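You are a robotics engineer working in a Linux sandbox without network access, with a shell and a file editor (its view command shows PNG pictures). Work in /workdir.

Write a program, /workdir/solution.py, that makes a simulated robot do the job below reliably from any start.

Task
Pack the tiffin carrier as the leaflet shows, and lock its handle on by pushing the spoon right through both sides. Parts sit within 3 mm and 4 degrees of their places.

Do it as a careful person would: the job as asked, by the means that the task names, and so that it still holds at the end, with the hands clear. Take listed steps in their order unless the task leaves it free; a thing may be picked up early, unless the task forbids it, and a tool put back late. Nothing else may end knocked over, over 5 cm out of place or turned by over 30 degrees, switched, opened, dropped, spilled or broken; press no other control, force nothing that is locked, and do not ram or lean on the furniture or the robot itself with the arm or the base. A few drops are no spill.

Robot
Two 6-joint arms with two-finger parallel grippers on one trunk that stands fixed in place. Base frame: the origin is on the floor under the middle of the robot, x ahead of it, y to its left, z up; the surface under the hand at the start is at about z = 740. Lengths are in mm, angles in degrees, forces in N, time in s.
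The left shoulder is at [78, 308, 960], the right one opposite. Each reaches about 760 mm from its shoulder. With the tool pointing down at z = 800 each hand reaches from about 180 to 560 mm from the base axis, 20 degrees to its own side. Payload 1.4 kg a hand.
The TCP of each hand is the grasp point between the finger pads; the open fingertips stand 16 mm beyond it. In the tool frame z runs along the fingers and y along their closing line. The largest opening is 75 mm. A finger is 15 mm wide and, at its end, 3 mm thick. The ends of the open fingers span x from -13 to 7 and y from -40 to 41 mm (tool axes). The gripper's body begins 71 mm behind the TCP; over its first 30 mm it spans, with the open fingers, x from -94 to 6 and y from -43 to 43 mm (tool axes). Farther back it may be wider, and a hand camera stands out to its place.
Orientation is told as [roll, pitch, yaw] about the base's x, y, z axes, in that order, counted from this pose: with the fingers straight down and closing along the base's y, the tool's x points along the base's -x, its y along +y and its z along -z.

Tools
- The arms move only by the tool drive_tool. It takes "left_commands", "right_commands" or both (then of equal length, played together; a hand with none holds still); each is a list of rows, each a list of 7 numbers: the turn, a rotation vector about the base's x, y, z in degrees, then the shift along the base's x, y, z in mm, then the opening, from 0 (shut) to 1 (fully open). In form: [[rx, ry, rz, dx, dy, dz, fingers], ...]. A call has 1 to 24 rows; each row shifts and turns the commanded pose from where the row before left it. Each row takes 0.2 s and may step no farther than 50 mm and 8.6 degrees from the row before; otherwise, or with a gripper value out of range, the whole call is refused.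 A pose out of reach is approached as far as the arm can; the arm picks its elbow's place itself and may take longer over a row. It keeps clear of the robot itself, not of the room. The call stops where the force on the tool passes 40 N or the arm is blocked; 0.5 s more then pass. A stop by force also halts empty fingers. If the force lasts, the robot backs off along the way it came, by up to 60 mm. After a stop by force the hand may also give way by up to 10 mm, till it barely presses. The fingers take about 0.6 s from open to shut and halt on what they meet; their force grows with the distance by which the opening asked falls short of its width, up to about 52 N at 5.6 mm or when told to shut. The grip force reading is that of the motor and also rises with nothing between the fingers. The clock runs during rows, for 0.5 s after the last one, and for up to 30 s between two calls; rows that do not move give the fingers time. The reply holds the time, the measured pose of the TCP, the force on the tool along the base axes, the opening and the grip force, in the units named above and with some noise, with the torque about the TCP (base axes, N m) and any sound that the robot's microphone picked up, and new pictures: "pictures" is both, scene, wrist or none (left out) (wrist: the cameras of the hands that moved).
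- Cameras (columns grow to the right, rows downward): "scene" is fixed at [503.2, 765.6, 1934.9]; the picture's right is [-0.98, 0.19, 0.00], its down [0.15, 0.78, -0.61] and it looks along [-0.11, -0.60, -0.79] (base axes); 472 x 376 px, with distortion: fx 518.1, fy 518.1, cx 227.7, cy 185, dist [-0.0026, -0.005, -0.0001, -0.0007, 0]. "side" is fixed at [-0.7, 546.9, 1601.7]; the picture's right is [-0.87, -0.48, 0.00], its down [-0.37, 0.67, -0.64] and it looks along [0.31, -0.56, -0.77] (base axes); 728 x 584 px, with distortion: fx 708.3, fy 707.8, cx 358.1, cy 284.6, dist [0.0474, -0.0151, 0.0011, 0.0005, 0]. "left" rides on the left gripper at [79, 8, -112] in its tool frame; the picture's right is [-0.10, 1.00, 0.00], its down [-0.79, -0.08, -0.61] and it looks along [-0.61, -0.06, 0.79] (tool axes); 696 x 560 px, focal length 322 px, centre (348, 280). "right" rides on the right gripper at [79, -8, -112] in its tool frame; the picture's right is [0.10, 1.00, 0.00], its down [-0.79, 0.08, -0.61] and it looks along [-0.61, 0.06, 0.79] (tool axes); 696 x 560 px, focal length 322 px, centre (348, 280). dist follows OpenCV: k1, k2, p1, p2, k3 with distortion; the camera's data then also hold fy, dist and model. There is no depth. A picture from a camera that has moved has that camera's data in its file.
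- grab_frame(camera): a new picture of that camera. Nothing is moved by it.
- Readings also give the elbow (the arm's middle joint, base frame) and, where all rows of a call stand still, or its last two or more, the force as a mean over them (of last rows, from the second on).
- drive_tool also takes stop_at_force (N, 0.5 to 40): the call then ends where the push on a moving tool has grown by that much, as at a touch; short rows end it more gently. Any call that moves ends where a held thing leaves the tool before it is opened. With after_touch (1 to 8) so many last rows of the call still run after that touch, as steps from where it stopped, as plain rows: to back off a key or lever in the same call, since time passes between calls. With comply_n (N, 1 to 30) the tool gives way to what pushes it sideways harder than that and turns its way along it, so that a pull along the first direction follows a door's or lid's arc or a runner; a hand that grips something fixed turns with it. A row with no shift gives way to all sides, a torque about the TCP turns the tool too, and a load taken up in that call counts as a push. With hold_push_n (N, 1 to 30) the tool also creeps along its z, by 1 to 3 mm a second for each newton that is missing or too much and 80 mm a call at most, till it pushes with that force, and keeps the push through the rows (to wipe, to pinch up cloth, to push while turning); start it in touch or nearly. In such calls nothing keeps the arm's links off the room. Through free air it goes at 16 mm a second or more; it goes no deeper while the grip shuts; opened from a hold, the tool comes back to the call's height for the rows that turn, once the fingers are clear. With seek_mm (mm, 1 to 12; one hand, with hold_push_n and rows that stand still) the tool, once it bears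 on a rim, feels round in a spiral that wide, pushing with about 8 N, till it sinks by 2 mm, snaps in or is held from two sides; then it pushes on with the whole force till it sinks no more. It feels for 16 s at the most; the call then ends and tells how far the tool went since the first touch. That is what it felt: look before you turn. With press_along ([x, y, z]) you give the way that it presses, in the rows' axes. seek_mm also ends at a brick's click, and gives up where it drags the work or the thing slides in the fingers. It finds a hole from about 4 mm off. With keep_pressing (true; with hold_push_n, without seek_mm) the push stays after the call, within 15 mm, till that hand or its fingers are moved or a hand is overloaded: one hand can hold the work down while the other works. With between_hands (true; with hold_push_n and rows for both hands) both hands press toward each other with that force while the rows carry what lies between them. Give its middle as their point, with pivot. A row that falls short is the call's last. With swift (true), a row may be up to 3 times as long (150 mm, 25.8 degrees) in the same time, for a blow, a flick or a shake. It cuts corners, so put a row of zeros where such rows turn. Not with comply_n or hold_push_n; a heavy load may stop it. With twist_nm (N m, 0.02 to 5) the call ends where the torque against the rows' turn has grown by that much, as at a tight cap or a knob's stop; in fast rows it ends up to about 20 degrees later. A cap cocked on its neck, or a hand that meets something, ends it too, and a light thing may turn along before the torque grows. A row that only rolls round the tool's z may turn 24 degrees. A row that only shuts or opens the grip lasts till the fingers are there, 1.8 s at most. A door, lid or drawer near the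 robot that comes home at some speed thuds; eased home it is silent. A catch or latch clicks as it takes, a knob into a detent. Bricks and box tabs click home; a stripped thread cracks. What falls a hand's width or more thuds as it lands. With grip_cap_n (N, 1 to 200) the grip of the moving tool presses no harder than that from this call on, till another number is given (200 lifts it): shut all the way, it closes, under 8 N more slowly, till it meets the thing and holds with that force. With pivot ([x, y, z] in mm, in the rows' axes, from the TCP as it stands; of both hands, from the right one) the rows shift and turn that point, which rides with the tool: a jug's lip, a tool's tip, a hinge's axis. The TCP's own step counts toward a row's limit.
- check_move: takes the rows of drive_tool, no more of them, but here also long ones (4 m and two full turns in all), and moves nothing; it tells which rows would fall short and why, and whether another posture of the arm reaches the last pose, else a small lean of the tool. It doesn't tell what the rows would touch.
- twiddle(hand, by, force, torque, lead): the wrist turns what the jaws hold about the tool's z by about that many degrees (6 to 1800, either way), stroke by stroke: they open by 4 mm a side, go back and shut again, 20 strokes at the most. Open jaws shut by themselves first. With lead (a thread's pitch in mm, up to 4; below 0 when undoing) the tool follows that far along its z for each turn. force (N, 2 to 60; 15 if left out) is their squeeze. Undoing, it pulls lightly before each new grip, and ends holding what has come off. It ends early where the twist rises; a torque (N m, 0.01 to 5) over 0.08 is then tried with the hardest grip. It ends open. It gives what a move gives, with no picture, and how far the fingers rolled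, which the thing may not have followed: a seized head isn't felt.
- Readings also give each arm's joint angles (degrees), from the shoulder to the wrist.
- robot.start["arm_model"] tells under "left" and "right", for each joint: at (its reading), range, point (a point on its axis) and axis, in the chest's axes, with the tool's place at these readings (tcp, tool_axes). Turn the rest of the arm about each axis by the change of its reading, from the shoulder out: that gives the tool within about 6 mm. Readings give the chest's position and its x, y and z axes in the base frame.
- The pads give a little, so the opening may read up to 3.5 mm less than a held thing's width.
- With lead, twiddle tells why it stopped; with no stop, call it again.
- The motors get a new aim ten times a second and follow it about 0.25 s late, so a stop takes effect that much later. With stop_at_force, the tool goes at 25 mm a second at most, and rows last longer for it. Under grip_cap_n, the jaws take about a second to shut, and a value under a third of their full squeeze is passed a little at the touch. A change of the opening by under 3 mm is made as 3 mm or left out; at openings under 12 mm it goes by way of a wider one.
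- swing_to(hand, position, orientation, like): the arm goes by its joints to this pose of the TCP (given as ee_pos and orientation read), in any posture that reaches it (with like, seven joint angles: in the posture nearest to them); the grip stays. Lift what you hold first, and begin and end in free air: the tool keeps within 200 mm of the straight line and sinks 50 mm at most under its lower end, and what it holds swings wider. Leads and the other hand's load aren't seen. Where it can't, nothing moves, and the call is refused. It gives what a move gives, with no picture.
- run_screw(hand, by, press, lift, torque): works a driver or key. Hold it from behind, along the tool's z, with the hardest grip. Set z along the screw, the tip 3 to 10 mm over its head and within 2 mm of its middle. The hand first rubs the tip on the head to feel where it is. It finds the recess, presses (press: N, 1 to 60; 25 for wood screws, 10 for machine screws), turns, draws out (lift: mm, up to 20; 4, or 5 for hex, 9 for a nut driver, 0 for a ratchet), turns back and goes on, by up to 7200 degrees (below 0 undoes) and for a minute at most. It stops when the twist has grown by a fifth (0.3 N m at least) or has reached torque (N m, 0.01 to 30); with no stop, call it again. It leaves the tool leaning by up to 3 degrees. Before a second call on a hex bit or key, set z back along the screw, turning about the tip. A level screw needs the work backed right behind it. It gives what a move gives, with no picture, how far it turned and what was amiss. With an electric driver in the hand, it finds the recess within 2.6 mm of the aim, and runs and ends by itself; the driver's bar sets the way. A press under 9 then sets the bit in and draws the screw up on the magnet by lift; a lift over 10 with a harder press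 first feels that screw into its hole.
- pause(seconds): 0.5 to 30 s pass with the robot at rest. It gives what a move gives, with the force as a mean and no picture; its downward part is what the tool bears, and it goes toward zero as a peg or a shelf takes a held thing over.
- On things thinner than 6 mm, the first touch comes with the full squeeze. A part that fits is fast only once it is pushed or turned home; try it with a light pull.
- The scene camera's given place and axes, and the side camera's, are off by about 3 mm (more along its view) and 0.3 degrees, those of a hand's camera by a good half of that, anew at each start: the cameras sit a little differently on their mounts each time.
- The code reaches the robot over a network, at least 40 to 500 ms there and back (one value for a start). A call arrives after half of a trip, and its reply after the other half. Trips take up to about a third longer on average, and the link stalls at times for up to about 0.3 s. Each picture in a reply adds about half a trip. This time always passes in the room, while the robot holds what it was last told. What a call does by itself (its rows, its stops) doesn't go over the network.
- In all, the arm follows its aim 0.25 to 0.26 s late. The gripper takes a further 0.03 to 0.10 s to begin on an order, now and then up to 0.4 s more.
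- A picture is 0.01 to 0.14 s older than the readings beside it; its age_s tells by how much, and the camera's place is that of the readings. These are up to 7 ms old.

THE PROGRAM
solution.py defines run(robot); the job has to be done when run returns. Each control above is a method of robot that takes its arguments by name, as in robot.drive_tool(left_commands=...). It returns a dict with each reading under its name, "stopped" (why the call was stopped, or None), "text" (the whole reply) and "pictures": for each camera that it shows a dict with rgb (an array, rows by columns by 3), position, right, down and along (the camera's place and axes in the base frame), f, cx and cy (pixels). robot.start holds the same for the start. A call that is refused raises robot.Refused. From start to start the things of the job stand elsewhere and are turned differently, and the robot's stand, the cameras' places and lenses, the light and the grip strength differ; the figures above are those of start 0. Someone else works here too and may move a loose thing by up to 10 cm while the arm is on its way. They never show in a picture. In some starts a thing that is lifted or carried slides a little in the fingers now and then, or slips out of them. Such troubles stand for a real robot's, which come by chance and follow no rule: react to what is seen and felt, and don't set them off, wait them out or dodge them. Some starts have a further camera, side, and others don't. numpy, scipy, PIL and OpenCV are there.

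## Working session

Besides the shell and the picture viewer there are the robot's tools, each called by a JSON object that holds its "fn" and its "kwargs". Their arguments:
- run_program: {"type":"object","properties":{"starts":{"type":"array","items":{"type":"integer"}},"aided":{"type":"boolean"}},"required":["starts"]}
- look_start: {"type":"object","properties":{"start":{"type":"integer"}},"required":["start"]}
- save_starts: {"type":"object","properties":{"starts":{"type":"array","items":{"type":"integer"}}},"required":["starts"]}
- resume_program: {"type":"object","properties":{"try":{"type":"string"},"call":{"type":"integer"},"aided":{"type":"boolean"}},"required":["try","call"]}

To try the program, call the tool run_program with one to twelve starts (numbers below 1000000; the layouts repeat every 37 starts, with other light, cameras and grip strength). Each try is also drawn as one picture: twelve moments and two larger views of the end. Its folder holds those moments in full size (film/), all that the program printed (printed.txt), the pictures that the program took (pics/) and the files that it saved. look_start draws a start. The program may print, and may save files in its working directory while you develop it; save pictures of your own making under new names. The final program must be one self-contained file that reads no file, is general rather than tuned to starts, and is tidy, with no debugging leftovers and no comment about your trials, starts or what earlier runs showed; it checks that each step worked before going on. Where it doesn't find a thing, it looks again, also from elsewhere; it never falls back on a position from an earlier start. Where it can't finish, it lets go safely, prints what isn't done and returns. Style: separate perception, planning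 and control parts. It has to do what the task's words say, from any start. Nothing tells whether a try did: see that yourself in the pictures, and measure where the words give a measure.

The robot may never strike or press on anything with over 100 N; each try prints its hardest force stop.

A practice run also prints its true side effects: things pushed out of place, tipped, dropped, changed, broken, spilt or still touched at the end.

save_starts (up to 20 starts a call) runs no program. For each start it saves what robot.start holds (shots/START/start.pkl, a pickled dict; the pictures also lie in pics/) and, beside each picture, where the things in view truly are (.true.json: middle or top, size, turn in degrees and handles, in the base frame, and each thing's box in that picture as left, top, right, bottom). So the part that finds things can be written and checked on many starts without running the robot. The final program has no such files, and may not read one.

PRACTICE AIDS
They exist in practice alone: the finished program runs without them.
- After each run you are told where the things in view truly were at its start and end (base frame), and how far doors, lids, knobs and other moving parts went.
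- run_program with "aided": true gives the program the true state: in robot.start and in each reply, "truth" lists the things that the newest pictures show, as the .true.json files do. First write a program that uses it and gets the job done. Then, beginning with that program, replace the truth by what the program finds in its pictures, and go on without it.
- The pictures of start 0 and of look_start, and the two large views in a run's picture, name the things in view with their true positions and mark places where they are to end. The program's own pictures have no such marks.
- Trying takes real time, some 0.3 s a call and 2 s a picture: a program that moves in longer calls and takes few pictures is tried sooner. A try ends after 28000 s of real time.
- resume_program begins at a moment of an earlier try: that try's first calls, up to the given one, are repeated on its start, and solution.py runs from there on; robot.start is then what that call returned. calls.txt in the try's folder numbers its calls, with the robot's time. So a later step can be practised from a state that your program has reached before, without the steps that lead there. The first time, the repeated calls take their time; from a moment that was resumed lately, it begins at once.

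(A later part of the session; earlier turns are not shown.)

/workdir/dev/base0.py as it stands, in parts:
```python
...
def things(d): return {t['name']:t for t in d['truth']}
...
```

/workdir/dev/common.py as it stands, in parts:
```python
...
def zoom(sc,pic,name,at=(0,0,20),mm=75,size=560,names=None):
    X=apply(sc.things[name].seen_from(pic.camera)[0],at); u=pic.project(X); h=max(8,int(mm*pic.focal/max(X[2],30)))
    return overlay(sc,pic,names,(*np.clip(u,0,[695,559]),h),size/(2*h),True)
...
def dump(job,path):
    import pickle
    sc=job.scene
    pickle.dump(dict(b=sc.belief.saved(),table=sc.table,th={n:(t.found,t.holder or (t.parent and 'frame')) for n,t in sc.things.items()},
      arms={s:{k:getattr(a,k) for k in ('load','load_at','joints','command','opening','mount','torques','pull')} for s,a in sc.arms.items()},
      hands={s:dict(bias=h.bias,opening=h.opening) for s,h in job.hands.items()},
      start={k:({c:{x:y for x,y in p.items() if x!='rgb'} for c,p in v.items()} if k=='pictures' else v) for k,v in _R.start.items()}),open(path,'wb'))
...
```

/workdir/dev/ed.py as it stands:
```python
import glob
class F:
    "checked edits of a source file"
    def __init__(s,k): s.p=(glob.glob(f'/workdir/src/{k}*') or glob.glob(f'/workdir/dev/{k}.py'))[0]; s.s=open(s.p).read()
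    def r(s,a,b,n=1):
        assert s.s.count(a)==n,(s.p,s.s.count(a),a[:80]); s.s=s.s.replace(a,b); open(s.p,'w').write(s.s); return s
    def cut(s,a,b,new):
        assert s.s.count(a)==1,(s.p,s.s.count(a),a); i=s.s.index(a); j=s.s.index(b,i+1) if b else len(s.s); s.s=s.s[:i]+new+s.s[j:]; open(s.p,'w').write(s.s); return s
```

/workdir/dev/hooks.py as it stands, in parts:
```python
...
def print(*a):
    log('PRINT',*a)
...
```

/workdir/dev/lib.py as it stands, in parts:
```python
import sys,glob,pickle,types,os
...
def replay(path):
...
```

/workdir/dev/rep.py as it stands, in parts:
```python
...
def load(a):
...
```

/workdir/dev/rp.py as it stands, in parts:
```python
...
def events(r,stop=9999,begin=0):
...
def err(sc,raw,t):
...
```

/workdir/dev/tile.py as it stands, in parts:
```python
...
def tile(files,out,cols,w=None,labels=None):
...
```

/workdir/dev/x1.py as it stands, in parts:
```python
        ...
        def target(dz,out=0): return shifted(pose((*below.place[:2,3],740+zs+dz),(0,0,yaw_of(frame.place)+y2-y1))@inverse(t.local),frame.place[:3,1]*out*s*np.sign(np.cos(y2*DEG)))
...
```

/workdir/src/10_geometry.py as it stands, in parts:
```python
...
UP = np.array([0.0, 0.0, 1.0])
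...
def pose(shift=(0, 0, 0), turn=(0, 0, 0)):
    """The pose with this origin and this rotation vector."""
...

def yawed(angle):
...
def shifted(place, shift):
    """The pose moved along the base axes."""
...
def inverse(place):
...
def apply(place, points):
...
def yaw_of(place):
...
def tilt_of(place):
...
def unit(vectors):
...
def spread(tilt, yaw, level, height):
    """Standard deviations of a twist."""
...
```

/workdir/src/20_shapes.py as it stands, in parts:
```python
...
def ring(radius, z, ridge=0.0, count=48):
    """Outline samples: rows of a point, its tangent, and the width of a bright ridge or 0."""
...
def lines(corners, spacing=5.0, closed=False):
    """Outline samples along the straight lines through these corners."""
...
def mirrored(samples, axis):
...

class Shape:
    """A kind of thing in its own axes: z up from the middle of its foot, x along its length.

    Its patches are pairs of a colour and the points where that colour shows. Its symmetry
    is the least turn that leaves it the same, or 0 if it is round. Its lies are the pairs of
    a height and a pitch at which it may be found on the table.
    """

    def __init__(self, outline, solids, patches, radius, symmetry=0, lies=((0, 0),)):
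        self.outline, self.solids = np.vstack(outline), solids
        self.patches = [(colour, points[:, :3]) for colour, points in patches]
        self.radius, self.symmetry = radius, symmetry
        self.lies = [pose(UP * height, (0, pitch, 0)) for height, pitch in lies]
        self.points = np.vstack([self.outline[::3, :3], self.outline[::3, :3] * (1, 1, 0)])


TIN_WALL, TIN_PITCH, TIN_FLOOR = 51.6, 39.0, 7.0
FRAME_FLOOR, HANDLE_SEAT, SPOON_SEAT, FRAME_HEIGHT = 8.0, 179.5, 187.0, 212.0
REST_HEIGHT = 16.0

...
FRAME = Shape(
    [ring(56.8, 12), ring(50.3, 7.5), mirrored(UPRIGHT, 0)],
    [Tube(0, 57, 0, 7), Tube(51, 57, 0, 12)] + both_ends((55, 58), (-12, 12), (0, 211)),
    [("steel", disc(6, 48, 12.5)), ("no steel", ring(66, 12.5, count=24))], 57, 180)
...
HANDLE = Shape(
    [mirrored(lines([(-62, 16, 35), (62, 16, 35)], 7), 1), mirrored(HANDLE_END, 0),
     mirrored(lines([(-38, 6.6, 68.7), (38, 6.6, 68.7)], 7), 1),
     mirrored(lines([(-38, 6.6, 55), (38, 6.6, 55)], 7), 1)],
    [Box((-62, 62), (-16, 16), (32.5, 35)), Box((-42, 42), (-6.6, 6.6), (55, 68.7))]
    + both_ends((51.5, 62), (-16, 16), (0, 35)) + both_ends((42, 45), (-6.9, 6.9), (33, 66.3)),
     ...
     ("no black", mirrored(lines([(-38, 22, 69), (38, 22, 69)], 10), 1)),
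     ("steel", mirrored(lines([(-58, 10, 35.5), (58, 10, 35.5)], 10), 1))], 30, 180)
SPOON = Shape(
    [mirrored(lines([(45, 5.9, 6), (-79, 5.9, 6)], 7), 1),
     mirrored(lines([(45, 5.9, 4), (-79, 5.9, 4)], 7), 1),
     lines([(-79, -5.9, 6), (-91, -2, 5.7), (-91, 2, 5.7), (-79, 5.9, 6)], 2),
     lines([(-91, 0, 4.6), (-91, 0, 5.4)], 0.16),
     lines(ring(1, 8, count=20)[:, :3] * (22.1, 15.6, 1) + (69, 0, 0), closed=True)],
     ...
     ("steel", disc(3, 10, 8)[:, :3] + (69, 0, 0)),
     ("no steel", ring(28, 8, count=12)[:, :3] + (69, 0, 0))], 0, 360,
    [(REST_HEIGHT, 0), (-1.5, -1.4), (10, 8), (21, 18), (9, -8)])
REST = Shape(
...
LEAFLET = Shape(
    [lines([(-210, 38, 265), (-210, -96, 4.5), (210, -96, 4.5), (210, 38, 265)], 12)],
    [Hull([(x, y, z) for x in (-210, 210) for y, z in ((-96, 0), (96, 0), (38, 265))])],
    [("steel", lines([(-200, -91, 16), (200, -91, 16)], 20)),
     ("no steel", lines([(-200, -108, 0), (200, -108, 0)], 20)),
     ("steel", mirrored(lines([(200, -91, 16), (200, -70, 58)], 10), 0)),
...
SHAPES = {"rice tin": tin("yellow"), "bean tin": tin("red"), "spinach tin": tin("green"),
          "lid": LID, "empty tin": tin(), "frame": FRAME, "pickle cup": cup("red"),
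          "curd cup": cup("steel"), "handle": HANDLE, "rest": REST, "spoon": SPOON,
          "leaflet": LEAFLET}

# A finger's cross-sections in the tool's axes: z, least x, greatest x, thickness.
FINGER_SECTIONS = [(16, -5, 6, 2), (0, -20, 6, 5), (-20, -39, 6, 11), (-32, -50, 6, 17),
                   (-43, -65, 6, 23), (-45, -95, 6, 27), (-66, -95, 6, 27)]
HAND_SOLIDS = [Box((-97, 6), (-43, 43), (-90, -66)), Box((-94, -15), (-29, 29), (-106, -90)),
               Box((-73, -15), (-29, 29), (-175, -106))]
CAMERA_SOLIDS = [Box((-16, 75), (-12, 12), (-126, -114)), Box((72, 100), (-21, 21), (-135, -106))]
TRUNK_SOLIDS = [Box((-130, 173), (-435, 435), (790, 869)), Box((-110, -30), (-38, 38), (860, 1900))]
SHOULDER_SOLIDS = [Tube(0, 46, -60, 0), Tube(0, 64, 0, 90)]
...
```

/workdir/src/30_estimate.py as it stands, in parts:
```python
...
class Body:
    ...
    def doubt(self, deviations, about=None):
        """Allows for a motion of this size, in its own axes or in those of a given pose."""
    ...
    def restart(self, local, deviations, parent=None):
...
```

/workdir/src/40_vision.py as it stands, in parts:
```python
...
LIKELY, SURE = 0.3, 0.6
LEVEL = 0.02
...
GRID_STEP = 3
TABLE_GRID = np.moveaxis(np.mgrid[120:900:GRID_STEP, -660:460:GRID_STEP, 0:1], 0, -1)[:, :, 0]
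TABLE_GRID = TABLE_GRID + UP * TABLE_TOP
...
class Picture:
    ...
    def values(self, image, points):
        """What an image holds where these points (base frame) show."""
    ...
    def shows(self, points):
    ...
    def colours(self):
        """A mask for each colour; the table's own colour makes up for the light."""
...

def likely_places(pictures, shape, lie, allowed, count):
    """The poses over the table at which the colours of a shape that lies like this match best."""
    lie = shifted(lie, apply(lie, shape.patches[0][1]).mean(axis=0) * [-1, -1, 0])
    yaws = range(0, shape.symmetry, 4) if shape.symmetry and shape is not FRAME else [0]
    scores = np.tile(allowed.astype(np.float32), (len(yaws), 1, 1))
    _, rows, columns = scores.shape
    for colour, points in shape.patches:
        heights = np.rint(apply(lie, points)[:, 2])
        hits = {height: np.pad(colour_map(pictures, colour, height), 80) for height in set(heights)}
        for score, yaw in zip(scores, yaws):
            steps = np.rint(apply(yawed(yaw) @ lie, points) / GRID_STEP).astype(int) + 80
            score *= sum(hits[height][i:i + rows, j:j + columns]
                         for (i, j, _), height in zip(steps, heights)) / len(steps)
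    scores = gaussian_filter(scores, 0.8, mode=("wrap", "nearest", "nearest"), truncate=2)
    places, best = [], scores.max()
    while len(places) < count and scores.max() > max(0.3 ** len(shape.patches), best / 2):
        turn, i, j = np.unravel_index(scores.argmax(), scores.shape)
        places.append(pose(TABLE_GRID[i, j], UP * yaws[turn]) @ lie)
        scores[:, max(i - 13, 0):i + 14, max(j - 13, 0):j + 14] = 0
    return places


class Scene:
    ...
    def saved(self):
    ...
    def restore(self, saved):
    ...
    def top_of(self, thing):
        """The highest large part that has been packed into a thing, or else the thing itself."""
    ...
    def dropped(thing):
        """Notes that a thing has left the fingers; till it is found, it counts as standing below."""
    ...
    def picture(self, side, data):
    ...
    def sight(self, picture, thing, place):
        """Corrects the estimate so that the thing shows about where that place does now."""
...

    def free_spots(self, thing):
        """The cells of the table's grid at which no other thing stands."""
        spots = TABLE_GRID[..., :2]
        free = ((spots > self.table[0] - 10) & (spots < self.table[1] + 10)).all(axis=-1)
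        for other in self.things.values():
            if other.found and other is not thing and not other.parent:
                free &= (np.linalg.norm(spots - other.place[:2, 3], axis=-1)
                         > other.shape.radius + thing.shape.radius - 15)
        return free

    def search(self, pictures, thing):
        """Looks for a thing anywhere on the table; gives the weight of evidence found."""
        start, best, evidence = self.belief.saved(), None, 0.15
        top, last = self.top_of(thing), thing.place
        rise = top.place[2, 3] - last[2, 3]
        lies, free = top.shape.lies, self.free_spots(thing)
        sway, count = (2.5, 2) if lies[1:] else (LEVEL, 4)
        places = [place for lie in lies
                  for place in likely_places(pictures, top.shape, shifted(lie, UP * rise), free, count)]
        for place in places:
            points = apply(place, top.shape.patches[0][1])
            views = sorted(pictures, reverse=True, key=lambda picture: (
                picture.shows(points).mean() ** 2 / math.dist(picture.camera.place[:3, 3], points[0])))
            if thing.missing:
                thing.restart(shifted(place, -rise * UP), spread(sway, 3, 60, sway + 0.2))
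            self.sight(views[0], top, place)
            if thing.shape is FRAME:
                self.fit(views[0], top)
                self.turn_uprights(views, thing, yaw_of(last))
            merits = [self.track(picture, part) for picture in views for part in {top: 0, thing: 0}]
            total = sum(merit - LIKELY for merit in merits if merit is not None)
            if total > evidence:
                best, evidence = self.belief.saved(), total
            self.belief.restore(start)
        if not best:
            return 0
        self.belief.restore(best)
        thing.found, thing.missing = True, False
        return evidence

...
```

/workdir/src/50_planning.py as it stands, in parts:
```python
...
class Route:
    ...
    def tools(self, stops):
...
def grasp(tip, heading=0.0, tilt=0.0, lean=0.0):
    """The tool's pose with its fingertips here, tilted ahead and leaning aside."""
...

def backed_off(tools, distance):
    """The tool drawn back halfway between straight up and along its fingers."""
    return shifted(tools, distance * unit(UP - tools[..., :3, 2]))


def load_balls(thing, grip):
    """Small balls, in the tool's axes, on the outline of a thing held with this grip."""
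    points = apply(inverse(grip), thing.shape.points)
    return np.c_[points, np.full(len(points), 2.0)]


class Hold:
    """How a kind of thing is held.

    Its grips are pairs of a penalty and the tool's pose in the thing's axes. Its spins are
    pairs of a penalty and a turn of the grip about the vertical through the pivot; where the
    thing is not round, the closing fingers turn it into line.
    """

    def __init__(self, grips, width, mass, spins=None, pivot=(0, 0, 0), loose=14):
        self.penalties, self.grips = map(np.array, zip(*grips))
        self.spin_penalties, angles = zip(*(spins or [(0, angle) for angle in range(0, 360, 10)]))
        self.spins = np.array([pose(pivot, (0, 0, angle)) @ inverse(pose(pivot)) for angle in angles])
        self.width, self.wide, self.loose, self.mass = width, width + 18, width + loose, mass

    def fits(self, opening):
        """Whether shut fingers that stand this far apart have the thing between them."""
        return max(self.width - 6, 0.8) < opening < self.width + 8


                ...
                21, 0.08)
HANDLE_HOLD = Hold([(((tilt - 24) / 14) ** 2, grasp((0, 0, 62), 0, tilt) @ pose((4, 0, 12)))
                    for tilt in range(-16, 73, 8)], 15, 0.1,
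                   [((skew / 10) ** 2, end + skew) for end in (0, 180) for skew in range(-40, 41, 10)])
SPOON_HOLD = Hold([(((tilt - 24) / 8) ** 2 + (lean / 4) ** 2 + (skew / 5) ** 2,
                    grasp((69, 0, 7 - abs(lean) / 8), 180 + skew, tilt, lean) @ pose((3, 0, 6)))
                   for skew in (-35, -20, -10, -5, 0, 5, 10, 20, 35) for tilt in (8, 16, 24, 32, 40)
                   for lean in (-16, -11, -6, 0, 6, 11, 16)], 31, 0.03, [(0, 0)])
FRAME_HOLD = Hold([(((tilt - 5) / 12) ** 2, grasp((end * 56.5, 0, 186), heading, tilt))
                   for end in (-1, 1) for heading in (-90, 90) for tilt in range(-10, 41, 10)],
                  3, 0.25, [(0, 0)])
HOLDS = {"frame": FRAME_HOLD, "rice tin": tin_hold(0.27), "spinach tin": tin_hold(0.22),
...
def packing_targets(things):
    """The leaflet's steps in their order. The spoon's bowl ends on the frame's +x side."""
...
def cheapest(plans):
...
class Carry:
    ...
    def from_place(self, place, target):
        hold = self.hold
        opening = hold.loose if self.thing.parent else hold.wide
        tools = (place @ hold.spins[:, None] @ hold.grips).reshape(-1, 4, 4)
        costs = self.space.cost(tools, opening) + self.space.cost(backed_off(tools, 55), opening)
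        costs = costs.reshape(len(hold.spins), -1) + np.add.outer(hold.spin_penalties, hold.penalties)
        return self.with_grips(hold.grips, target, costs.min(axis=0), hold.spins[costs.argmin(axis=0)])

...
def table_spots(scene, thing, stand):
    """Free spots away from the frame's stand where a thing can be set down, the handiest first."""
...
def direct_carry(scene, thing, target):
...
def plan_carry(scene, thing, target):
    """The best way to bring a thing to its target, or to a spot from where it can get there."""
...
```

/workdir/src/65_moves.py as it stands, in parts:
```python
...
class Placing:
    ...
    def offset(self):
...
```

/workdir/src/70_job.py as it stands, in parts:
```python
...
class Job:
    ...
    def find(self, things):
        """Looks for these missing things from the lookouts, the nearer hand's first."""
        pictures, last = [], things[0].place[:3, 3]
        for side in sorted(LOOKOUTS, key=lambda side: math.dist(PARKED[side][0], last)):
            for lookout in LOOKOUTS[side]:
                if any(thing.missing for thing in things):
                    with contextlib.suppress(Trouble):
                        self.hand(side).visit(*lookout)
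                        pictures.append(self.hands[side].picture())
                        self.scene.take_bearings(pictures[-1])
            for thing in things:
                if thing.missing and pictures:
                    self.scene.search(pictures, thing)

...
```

```bash
cd /workdir && cat > /tmp/e3.py <<'E'
import sys; sys.path.insert(0,'/workdir/dev')
from ed import F
f=F('20')
f.r('''Its lies are the pairs of
    a height and a pitch at which it may be found on the table.''','''Its lies tell the height,
    roll and pitch at which it may rest on the table, the usual one first.''').r('lies=((0, 0),)','lies=((0, 0, 0),)').r('[pose(UP * height, (0, pitch, 0)) for height, pitch in lies]','[pose(UP * height, (roll, pitch, 0)) for height, roll, pitch in lies]')
f.r('[(REST_HEIGHT, 0), (-1.5, -1.4), (10, 8), (21, 18), (9, -8)])','[(REST_HEIGHT, 0, 0), (-1.5, 0, -1.4), (10, 0, 8), (21, 0, 18), (9, 0, -8)])')
f.r('''(58, 10, 35.5)], 10), 1))], 30, 180)''','''(58, 10, 35.5)], 10), 1))], 30, 180,
    [(0, 0, 0), (23.4, 103, 0), (23.4, -103, 0)])''')
f=F('40')
f.cut('    def search(self, pictures, thing):','            self.sight(views[0]','''    def guesses(self, pictures, thing, anyhow):
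        """Likely poses of a thing's top part, each with how far it may be tilted and raised."""
        top, free = self.top_of(thing), self.free_spots(thing)
        lies = [shifted(lie, UP * (top.place - thing.place)[2, 3]) for lie in top.shape.lies]
        options = [(LEVEL, lies[0], free, 4)]
        if anyhow and thing.shape is not FRAME:
            options += [(2.5, lie, free, 2) for lie in lies[1:]]
            options += [(9, shifted(lie, UP * height), np.ones_like(free), 2)
                        for lie in lies[:3] for height in (12, 35)]
        return [(place, sway) for sway, *option in options
                for place in likely_places(pictures, top.shape, *option)]

    def search(self, pictures, thing, anyhow=False):
        """Looks for a thing all over the table; gives the weight of evidence found.

        With anyhow, it may also have fallen over or have come to rest on something else.
        """
        start, best, evidence = self.belief.saved(), None, 0.15
        top, last = self.top_of(thing), thing.place
        rise = top.place[2, 3] - last[2, 3]
        for place, sway in self.guesses(pictures, thing, anyhow):
            points = apply(place, top.shape.patches[0][1])
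            views = sorted(pictures, reverse=True, key=lambda picture: (
                picture.shows(points).mean() ** 2 / math.dist(picture.camera.place[:3, 3], points[0])))
            if thing.missing:
                thing.restart(shifted(place, -rise * UP), np.zeros(6))
                thing.doubt(spread(sway, 3, 60, sway + 0.2), about=pose(thing.place[:3, 3]))
''').r('total = sum(merit - LIKELY for','total = sum(merit - LIKELY - sway / 80 for')
F('70').r('''                if thing.missing and pictures:
                    self.scene.search(pictures, thing)''','''                if thing.missing and pictures:
                    self.scene.search(pictures, thing, anyhow=True)''')
E
python3 /tmp/e3.py && cd dev && cat > t.py <<'E'
from rp import *
import time
def one(a):
  r,b,stop,nm=a; o=[]
  for n,name,a,res,sc,raw in events(r,stop,b):
    if name=='lose': sc.dropped(sc.things[nm])
    if name=='search' and n>14 and a[1].name==nm:
        t=a[1]; sv=sc.saved(); t0=time.time(); m=t.missing; t.missing=True; e=sc.search(a[0],t,True)
        o.append(f"{r} {n} {m} ev {e:.2f} err {err(sc,raw,t)[0]} tilt {tilt_of(t.place):.1f}/{raw[nm]['tilt']} {time.time()-t0:.0f}s"); sc.restore(sv)
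  return '\n'.join(o)
for o in Pool(2).map(one,[('21:92',0,66,'rice tin'),('21:102',[int(f[-7:-4]) for f in sorted(glob.glob('../runs/021_start102/state???.pkl'))][-1],440,'handle')]): print(o)
E
timeout 500 python3 t.py
```

```text
21:92 44 True ev 0.66 err [-1.43 -0.38  2.11] tilt 12.2/18 0s
21:92 51 True ev 0.21 err [-4.37  1.70  0.73] tilt 16.7/18 1s
21:92 58 True ev 0.50 err [-4.15  0.85  2.65] tilt 15.4/18 0s
21:92 65 True ev 0.23 err [-4.38  1.98  0.67] tilt 17.6/18 1s
21:102 418 True ev 0.00 err [-31.20 -52.44  18.77] tilt 0.0/103 3s
21:102 425 True ev 0.00 err [-31.23 -52.33  18.78] tilt 0.0/103 4s
21:102 432 True ev 0.00 err [-31.39 -52.35  18.78] tilt 0.0/103 3s
21:102 439 True ev 0.00 err [-31.36 -52.39  18.79] tilt 0.0/103 4s
```

```bash
cd /workdir/dev && cat > fz.py <<'E'
"fz.py RUN:start call thing: freezes the scene and pictures just before a search into /tmp/fz_*.pkl"
from rp import *
def state_before(r,n):
    a,b=r.split(':'); return max([k for k in (int(f.split('state')[1][:-4]) for f in glob.glob(f'/workdir/runs/{int(a):03d}_start{b}/state*.pkl')) if k<n],default=0)
def frozen(r,stop,nm):
    p=f'/tmp/fz_{r}_{stop}.pkl'
    if not os.path.exists(p):
        for n,name,a,res,sc,raw in events(r,stop,state_before(r,stop)):
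            if name=='lose': sc.dropped(sc.things[nm])
            if name=='search' and n==stop and a[1].name==nm: pickle.dump((sc,a[0],raw),open(p,'wb'))
    return pickle.load(open(p,'rb'))
E
cat > t.py <<'E'
from fz import *
ims=[]
for r,n,nm in (('21:92',51,'rice tin'),('21:102',425,'handle')):
    sc,pics,raw=frozen(r,n,nm); t=sc.things[nm]; t.shape=SHAPES[nm]; t.missing=True
    for place,sway in sc.guesses(pics,t,True):
        sv=sc.saved(); t.restart(place,np.zeros(6)); e=err(sc,raw,t)[0]; sc.restore(sv)
        if np.linalg.norm(e)<70: print(nm,sway,e.round(),round(yaw_of(place)),round(tilt_of(place)),place[2,1].round())
    tr=sc.track; M=[]
    def track(*a): m=tr(*a); M.append(m and round(m,2)); return m
    sc.track=track; sc.search(pics,t,True)
    if nm[0]=='r':
        print(np.array(M,float).reshape(-1,6)); ims+=[zoom(sc,p,nm,(0,0,20),90) for p in pics[:6] if p.shows(t.place[None,:3,3])[0]]
    else:
        for p in pics[:3]:
            im=p.rgb.copy(); im[p.colours['black']]=(255,0,0); im[p.colours['steel']]=(0,0,255); ims.append(im)
tile(ims,'/workdir/v/a.png',4,260)
E
timeout 500 python3 t.py 2>&1 | grep -v Warn
```

```text
rice tin 0.02 [-42.00 -14.00 -13.00] 0 0 0.0
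rice tin 0.02 [ -7.00 -55.00 -13.00] 0 0 0.0
rice tin 0.02 [-52.00  28.00 -13.00] 0 0 0.0
rice tin 9 [ 6.00  2.00 -1.00] 0 0 0.0
rice tin 9 [ 13.00 -40.00  -1.00] 0 0 0.0
rice tin 9 [ 6.00 -7.00 22.00] 0 0 0.0
rice tin 9 [ 48.00  15.00  22.00] 0 0 0.0
[[ 0.10  0.11   nan   nan   nan   nan]
 [ 0.06  0.19   nan   nan   nan   nan]
 [ 0.12  0.07   nan   nan   nan   nan]
 [ 0.79  0.14   nan   nan   nan   nan]
 [ 0.11  0.16   nan   nan   nan   nan]
 [ 0.84  0.12   nan   nan   nan   nan]
 [ 0.13  0.26  0.04  0.09   nan   nan]]
```

View /workdir/v/a.png

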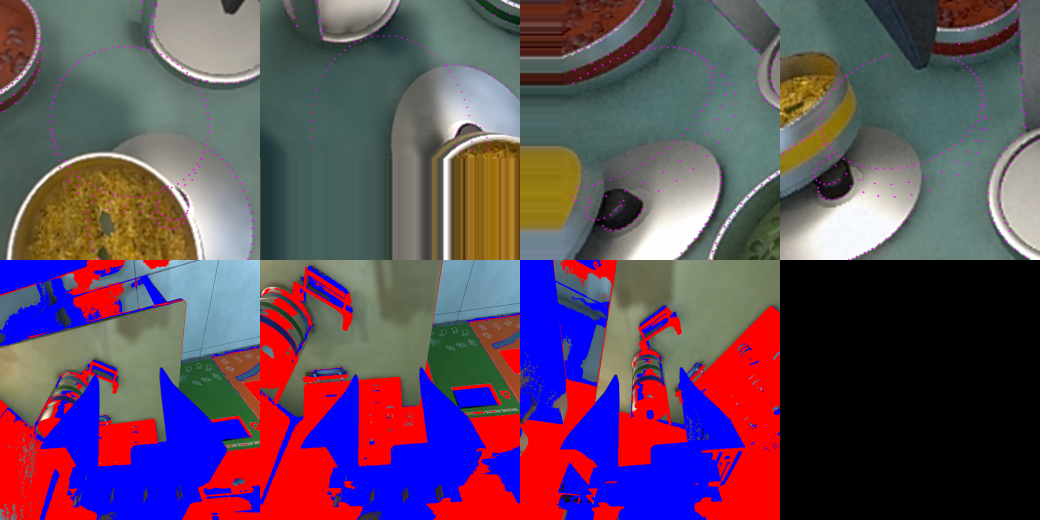

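```bash
cd /workdir && cat > /tmp/e4.py <<'E'
import sys; sys.path.insert(0,'/workdir/dev')
from ed import F
f=F('20')
f.cut('class Shape:','TIN_WALL, TIN_PITCH','''class Shape:
    """A kind of thing in its own axes: z up from the middle of its foot, x along its length.

    Its patches are pairs of a colour and the points where that colour shows. Its symmetry
    is the least turn that leaves it the same, or 0 if it is round.
    """

    def __init__(self, outline, solids, patches, radius, symmetry=0, height=0.0):
        self.outline, self.solids = np.vstack(outline), solids
        self.patches = [(colour, points[:, :3]) for colour, points in patches]
        self.radius, self.symmetry = radius, symmetry
        self.lie = Lie(pose(UP * height), self.patches, symmetry)
        self.points = np.vstack([self.outline[::3, :3], self.outline[::3, :3] * (1, 1, 0)])


# A way to rest on the table: the pose, the patches that then show, and the range of turns.
Lie = collections.namedtuple("Lie", "place patches turns")

''')
f.r(''',
    [(0, 0, 0), (23.4, 103, 0), (23.4, -103, 0)])''',')').r(''', 0, 360,
    [(REST_HEIGHT, 0, 0), (-1.5, 0, -1.4), (10, 0, 8), (21, 0, 18), (9, 0, -8)])''',', 0, 360, REST_HEIGHT)')
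f.r('''          "leaflet": LEAFLET}
''','''          "leaflet": LEAFLET}
FALLEN_LIES = {
    SPOON: [SPOON.lie._replace(place=pose(UP * height, (0, pitch, 0)))
            for height, pitch in ((-1.5, -1.4), (10, 8), (21, 18), (9, -8))],
    HANDLE: [Lie(pose(UP * 23.4, (103, 0, 0)),
                 [("black", lines([(-38, 7, 56), (38, 7, 56), (38, 7, 68), (-38, 7, 68)], 8)),
                  ("steel", mirrored(lines([(57, 16, 2), (57, 16, 34), (0, 16, 34)]), 0)),
                  ("table", lines([(-35, 0, 8), (35, 0, 8)], 8))], 360)]}
''')
f=F('40')
f.cut('def likely_places(','    _, rows, columns','''def likely_places(pictures, lie, rise, allowed, count):
    """The poses at which the colours of a thing match best, if it lies like this, that much higher."""
    patches, yaws = lie.patches, range(0, lie.turns or 1, 4)
    middle = apply(lie.place, patches[0][1][:, :3]).mean(axis=0)
    lie = shifted(lie.place, (-middle[0], -middle[1], rise))
    scores = np.tile(allowed.astype(np.float32), (len(yaws), 1, 1))
''')
f.r('''    for colour, points in shape.patches:
        heights = np.rint(apply(lie, points)[:, 2])
''','''    for colour, points in patches:
        points = apply(lie, points[:, :3])
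        heights = np.rint(points[:, 2])
''').r('np.rint(apply(yawed(yaw) @ lie, points) / GRID_STEP)','np.rint(apply(yawed(yaw), points) / GRID_STEP)').r('0.3 ** len(shape.patches)','0.3 ** len(patches)')
f.cut('        lies = [shifted(lie, UP * (top.place','    def search(self, pictures, thing, anyhow','''        lie, rise = top.shape.lie, (top.place - thing.place)[2, 3]
        guesses = [(place, LEVEL) for place in likely_places(pictures, lie, rise, free, 4)]
        if anyhow and thing.shape is not FRAME:
            fallen = FALLEN_LIES.get(thing.shape, [])
            guesses += [(place, 2.5) for lie in fallen for place in likely_places(pictures, lie, 0, free, 2)]
            guesses += [(place @ pose(turn=lean), 7) for lie in [lie, *fallen[:1]] for rise in (12, 35)
                        for place in likely_places(pictures, lie, rise, np.ones_like(free), 2)
                        for lean in ring(14, 0, count=5)[:, :3]]
        return guesses

''')
f.r('''        free = ((spots > self.table[0] - 10) & (spots < self.table[1] + 10)).all(axis=-1)
''','''        free = ((spots > self.table[0] - 10) & (spots < self.table[1] + 10)).all(axis=-1)
''')
E
python3 /tmp/e4.py && cd dev && rm -f /tmp/fz_* && cat > t.py <<'E'
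from fz import *
import time
def one(a):
    r,n,nm=a
    sc,pics,raw=frozen(r,n,nm); t=sc.things[nm]; t.missing=True
    for k,v in sc.things.items(): v.shape=SHAPES[k]
    t0=time.time(); e=sc.search(pics,t,True)
    return f"{r} {n} ev {e:.2f} err {err(sc,raw,t)[0]} tilt {tilt_of(t.place):.1f}/{raw[nm]['tilt']} {time.time()-t0:.0f}s"
for o in Pool(2).map(one,[('21:92',44,'rice tin'),('21:92',51,'rice tin'),('21:92',58,'rice tin'),('21:102',418,'handle'),('21:102',425,'handle')]): print(o)
E
timeout 500 python3 t.py 2>&1 | grep -v Warn
```

```text
21:92 44 ev 0.89 err [ 0.96  0.21  1.49] tilt 18.3/18 1s
21:92 51 ev 1.03 err [ 0.70  0.68  0.76] tilt 17.5/18 3s
21:92 58 ev 0.85 err [ 0.90  0.09  2.43] tilt 18.3/18 1s
21:102 418 ev 0.00 err [-31.20 -52.44  18.77] tilt 0.0/103 5s
21:102 425 ev 0.00 err [-31.24 -52.32  18.78] tilt 0.0/103 7s
```

```bash
cd /workdir/dev && cat > t.py <<'E'
from fz import *
sc,pics,raw=frozen('21:102',418,'handle'); t=sc.things['handle']; t.missing=True
for k,v in sc.things.items(): v.shape=SHAPES[k]
ims=[]
for place,sway in sc.guesses(pics,t,True):
    sv=sc.saved(); t.restart(place,np.zeros(6)); e=err(sc,raw,t)[0]
    if sway==2.5:
        print(sway,e.round(),round(yaw_of(place)),round(tilt_of(place)))
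        if np.linalg.norm(e)<60:
            ims+=[zoom(sc,p,'handle',(0,0,30),85) for p in pics]
            t.doubt(spread(sway,3,60,sway),about=pose(place[:3,3])); sc.sight(pics[1],t,place); print([sc.track(pics[i],t) for i in (1,0,2)]); ims+=[zoom(sc,p,'handle',(0,0,30),85) for p in pics]
    sc.restore(sv)
if ims: tile(ims,'/workdir/v/a.png',3,340)
E
timeout 500 python3 t.py 2>&1 | grep -v Warn
```

```text
2.5 [ 79.00 572.00  -0.00] -4 103
2.5 [145.00 499.00  -0.00] -4 103
```

View /workdir/v/a.png

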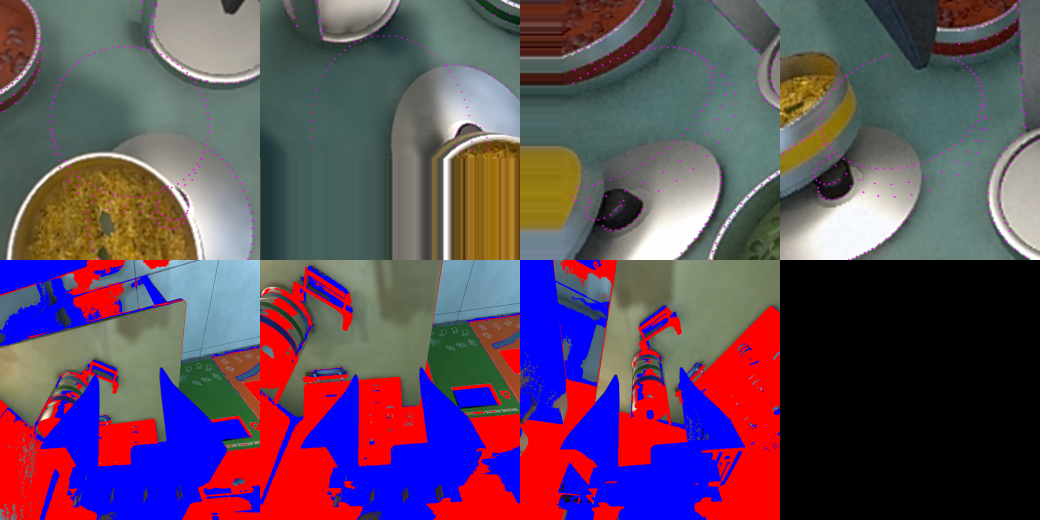

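```bash
cd /workdir/dev && cat > t.py <<'E'
from fz import *
sc,pics,raw=frozen('21:102',425,'handle'); t=sc.things['handle']; t.missing=True
for k,v in sc.things.items(): v.shape=SHAPES[k]
lie=FALLEN_LIES[HANDLE][0]; f=raw['frame']; a=raw['handle']; F=sc.things['frame'].place
G=F@inverse(pose((*f['centre'][:2],740),UP*(yaw_of(F)+(f['yaw']-yaw_of(F)+90)%180-90)))
P=yawed(a['yaw'])@lie.place; P[:3,3]+=np.array(a['centre'])-apply(P,(0,0,34.3)); P=G@P
t.restart(P,np.zeros(6))
for c,pts in lie.patches: print(c,[ (round(p.values(p.colours[c],apply(P,pts[:,:3])).mean(),2),round(p.shows(apply(P,pts[:,:3])).mean(),1)) for p in pics])
t.doubt(spread(2.5,3,4,2),about=pose(P[:3,3])); print([sc.track(pics[i],t) for i in (1,0,2,3,4,5)])
tile([zoom(sc,pics[i],'handle',(0,0,30),85) for i in (1,2,5)],'/workdir/v/a.png',3,340)
E
timeout 500 python3 t.py 2>&1 | sed 's/np.float64//g'
```

```text
black [((0.86), (1.0)), ((0.95), (1.0)), ((0.95), (1.0)), ((0.82), (1.0)), ((0.86), (0.4)), ((0.55), (1.0))]
steel [((0.94), (0.8)), ((1.0), (1.0)), ((1.0), (1.0)), ((1.0), (1.0)), ((1.0), (0.9)), ((1.0), (1.0))]
table [((0.67), (0.4)), ((1.0), (1.0)), ((1.0), (1.0)), ((1.0), (1.0)), ((0.33), (1.0)), ((1.0), (1.0))]
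[(0.7353032336423306), (0.5924526219999979), (0.7071658236037364), (0.5264547657572771), (0.5635886466522468), (0.5967502294927534)]
```

View /workdir/v/a.png

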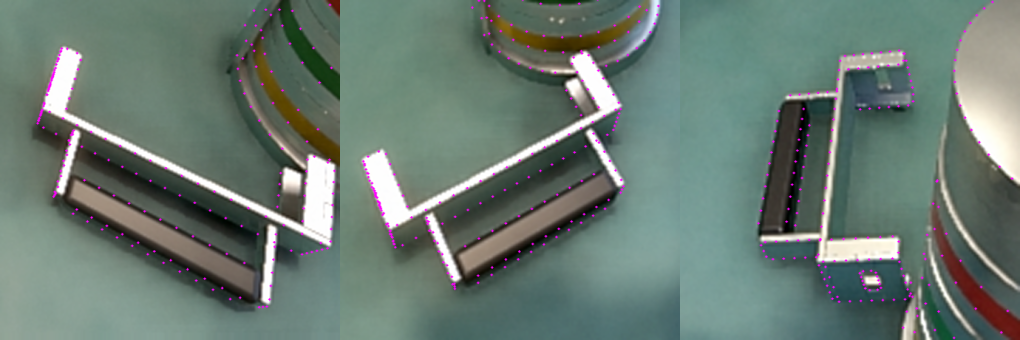

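```bash
cd /workdir && cat > /tmp/e5.py <<'E'
import sys; sys.path.insert(0,'/workdir/dev')
from ed import F
f=F('40')
f.cut('    def free_spots(self, thing):','    def search(self, pictures, thing, anyhow','''    def chances(self, thing):
        """Over the table's grid, how likely a thing is to be there, and to stand there on its own."""
        spots = TABLE_GRID[..., :2]
        chances = ((spots > self.table[0] - 10) & (spots < self.table[1] + 10)).all(axis=-1) * 1.0
        if thing.found:
            chances /= 1 + (np.linalg.norm(spots - thing.place[:2, 3], axis=-1) / 250) ** 2
        free = chances.copy()
        for other in self.things.values():
            if not (other.missing or other is thing or other.parent):
                free *= (np.linalg.norm(spots - other.place[:2, 3], axis=-1)
                         > other.shape.radius + thing.shape.radius - 15)
        return chances, free

    def guesses(self, pictures, thing, anyhow):
        """Likely poses of a thing's top part, each with how far it may be tilted and raised."""
        top, (anywhere, free) = self.top_of(thing), self.chances(thing)
        usual, rise = top.shape.lie, (top.place - thing.place)[2, 3]
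        guesses = [(place, LEVEL) for place in likely_places(pictures, usual, rise, free, 4)]
        if anyhow and thing.shape is not FRAME:
            fallen = FALLEN_LIES.get(thing.shape, [])
            guesses += [(place, 2.5) for lie in fallen
                        for place in likely_places(pictures, lie, 0, free, 3)]
            guesses += [(place @ pose(turn=lean), 7) for lie in [usual, *fallen[:1]]
                        for rise in (12, 35) for place in likely_places(pictures, lie, rise, anywhere, 2)
                        for lean in ring(14, 0, count=5)[:, :3]]
        return guesses

''')
E
python3 /tmp/e5.py && cd dev && grep -n "^FRAME = " -A4 ../src/20* | tail -2 && cat > t.py <<'E'
from fz import *
import time
def one(a):
    r,n,nm=a
    sc,pics,raw=frozen(r,n,nm); t=sc.things[nm]; t.missing=True
    for k,v in sc.things.items(): v.shape=SHAPES[k]
    t0=time.time(); e=sc.search(pics,t,True)
    pickle.dump(sc,open(f'/tmp/sc_{r}_{n}.pkl','wb'))
    return f"{r} {n} ev {e:.2f} err {err(sc,raw,t)[0]} tilt {tilt_of(t.place):.1f}/{raw[nm]['tilt']} {time.time()-t0:.0f}s"
for o in Pool(2).map(one,[('21:92',44,'rice tin'),('21:92',51,'rice tin'),('21:92',58,'rice tin'),('21:102',418,'handle'),('21:102',425,'handle')]): print(o)
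E
timeout 500 python3 t.py 2>&1 | grep -v Warn
```

```text
100-    [("steel", disc(6, 48, 12.5)), ("no steel", ring(66, 12.5, count=24))], 57, 180)
101-HANDLE_END = np.vstack([
  pickle.dump(sc,open(f'/tmp/sc_{r}_{n}.pkl','wb'))
  pickle.dump(sc,open(f'/tmp/sc_{r}_{n}.pkl','wb'))
21:92 44 ev 0.92 err [ 0.77  0.03  1.78] tilt 17.7/18 1s
21:92 51 ev 1.03 err [ 0.70  0.68  0.76] tilt 17.5/18 2s
21:92 58 ev 0.86 err [ 0.91  0.10  2.45] tilt 18.3/18 1s
21:102 418 ev 1.01 err [-0.45  1.36 -0.81] tilt 105.1/103 4s
21:102 425 ev 1.67 err [-0.42  1.15 -0.83] tilt 104.3/103 8s
```

```bash
cd /workdir && cat > /tmp/e6.py <<'E'
import sys; sys.path.insert(0,'/workdir/dev')
from ed import F
f=F('50')
f.cut('def backed_off(','def load_balls(','''def backed_off(tools, distance):
    """The tool drawn back halfway between upward and along its fingers, square to their closing."""
    across = tools[..., :3, 1]
    return shifted(tools, distance * unit(UP - across * across[..., 2:] - tools[..., :3, 2]))


''')
f.cut('    Its grips are pairs of a penalty','    def fits(self','''    Its grips are pairs of a penalty and the tool's pose in the thing's axes. Its spins are
    pairs of a penalty and a turn of the grip, by default about the vertical; where the thing
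    is not round, the closing fingers turn it into line.
    """

    def __init__(self, grips, width, mass, spins=None, loose=14):
        spins = spins or [(0, yawed(angle)) for angle in range(0, 360, 10)]
        self.penalties, self.grips = map(np.array, zip(*grips))
        self.spin_penalties, self.spins = map(np.array, zip(*spins))
        self.width, self.wide, self.loose, self.mass = width, width + 18, width + loose, mass

''')
f.cut('HANDLE_HOLD = ','SPOON_HOLD = ','''HANDLE_BAR = UP * 62
HANDLE_HOLD = Hold(
    [(((tilt - 24) / 14) ** 2, grasp(HANDLE_BAR, 0, tilt) @ pose((4, 0, 12)))
     for tilt in range(-16, 73, 8)], 15, 0.1,
    [((skew / 10) ** 2, yawed(end + skew)) for end in (0, 180) for skew in range(-40, 41, 10)])
FALLEN_HANDLE_HOLD = Hold(
    [((tilt / 14) ** 2, pose(HANDLE_BAR, (-90, 0, 0)) @ grasp(UP * (abs(tilt) / 12 - 6), end, tilt))
     for end in (0, 180) for tilt in range(-20, 51, 10)], 15, 0.1,
    [((skew / 6) ** 2, pose(HANDLE_BAR, (-13, 0, 0)) @ pose(turn=(0, skew, 0)) @ pose(-HANDLE_BAR))
     for skew in range(-20, 21, 10)])
''')
f.r('31, 0.03, [(0, 0)])','31, 0.03, [(0, np.eye(4))])').r('3, 0.25, [(0, 0)])','3, 0.25, [(0, np.eye(4))])')
f.r('''        hold = self.hold
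        opening''','''        fallen = self.thing.shape is HANDLE and tilt_of(place) > 60
        hold = FALLEN_HANDLE_HOLD if fallen else self.hold
        opening''')
E
python3 /tmp/e6.py && cd dev && cat > t.py <<'E'
from fz import *
import time
def show(p): return f"{p.side} {p.cost:.0f}"+(f" to {np.round(p.target.offset[:2])} yaw {p.yaw} z {p.grip[:3,2].round(1)}" if p.target else '')
def one(k):
    sc=pickle.load(open('/tmp/sc_21:102_418.pkl','rb'))
    for n,v in sc.things.items(): v.shape=SHAPES[n]
    t=sc.things['handle']; T=packing_targets(sc.things); R=np.random.default_rng(k)
    if k: t.restart(pose((R.uniform(300,580),R.uniform(0,200),740),UP*R.uniform(0,360))@FALLEN_LIES[HANDLE][0].place,np.zeros(6))
    t0=time.time(); d=direct_carry(sc,t,T['handle'])
    v=cheapest(direct_carry(sc,t,s) for s in table_spots(sc,t,T['handle'].place()[:2,3]))
    return f"{t.place[:2,3].round()} {yaw_of(t.place):.0f} direct {show(d)} | table {show(v)} {time.time()-t0:.0f}s"
for o in Pool(2).map(one,range(12)): print(o.replace('.00','').replace('0 ',' ') if 0 else o.replace('.00',''))
sc=pickle.load(open('/tmp/sc_21:92_51.pkl','rb'))
for n,v in sc.things.items(): v.shape=SHAPES[n]
print(show(plan_carry(sc,sc.things['rice tin'],packing_targets(sc.things)['rice tin'])))
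E
timeout 500 python3 t.py 2>&1 | grep -v Warn
```

```text
  sc=pickle.load(open('/tmp/sc_21:102_418.pkl','rb'))
  sc=pickle.load(open('/tmp/sc_21:102_418.pkl','rb'))
  sc=pickle.load(open('/tmp/sc_21:92_51.pkl','rb'))
[443 -19] -125 direct None inf | table None inf 1s
[ 443  190] 52 direct left 34 to [ 0  0] yaw 180 z [ 0 -1 -0] | table right 43 to [ 570  135] yaw 75 z [ 0.60 -0.80 -0] 1s
[ 373   60] -67 direct left 29 to [ 0  0] yaw 180 z [ 0.20 -1 -0] | table right 34 to [ 570  135] yaw 105 z [ 0 -1 -0] 1s
[ 324   47] -72 direct left 29 to [ 0  0] yaw 180 z [ 0 -1 -0] | table right 35 to [ 570  135] yaw 120 z [-0.20 -1 -0] 1s
[ 564  102] -9 direct left 40 to [ 0  0] yaw 180 z [ 0.50 -0.90 -0] | table right 44 to [ 570  135] yaw 75 z [ 0.60 -0.80 -0] 1s
[ 525  162] -174 direct left 33 to [ 0  0] yaw 180 z [-0.20 -1 -0] | table left 44 to [ 570  135] yaw 135 z [-0.30 -0.90 -0] 0s
[ 451   69] 133 direct left 31 to [ 0  0] yaw 180 z [-0.20 -1 -0] | table left 47 to [ 570  135] yaw 135 z [-0.30 -0.90 -0] 0s
[ 475  179] -81 direct left 31 to [ 0  0] yaw 180 z [ 0 -1 -0] | table left 40 to [ 540   15] yaw 15 z [ 0 -1 -0] 1s
[ 392  197] 115 direct left 32 to [ 0  0] yaw 180 z [-0.20 -1 -0] | table left 43 to [ 570  135] yaw 120 z [ 0 -1 -0] 0s
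[ 544   57] -143 direct left 33 to [ 0  0] yaw 180 z [-0.20 -1 -0] | table right 41 to [ 570  135] yaw 150 z [-0.60 -0.80 -0] 1s
[ 568   42] -62 direct left 38 to [ 0  0] yaw 180 z [ 0.30 -0.90 -0] | table left 44 to [ 540   15] yaw 345 z [ 0.50 -0.90 -0] 1s
[ 336  100] -143 direct left 29 to [ 0  0] yaw 180 z [ 0 -1 -0] | table right 42 to [ 570  135] yaw 135 z [-0.30 -0.90 -0] 1s
right 42 to [ 0.00  0.00] yaw 160 z [ 0.20  0.00 -1.00]
```

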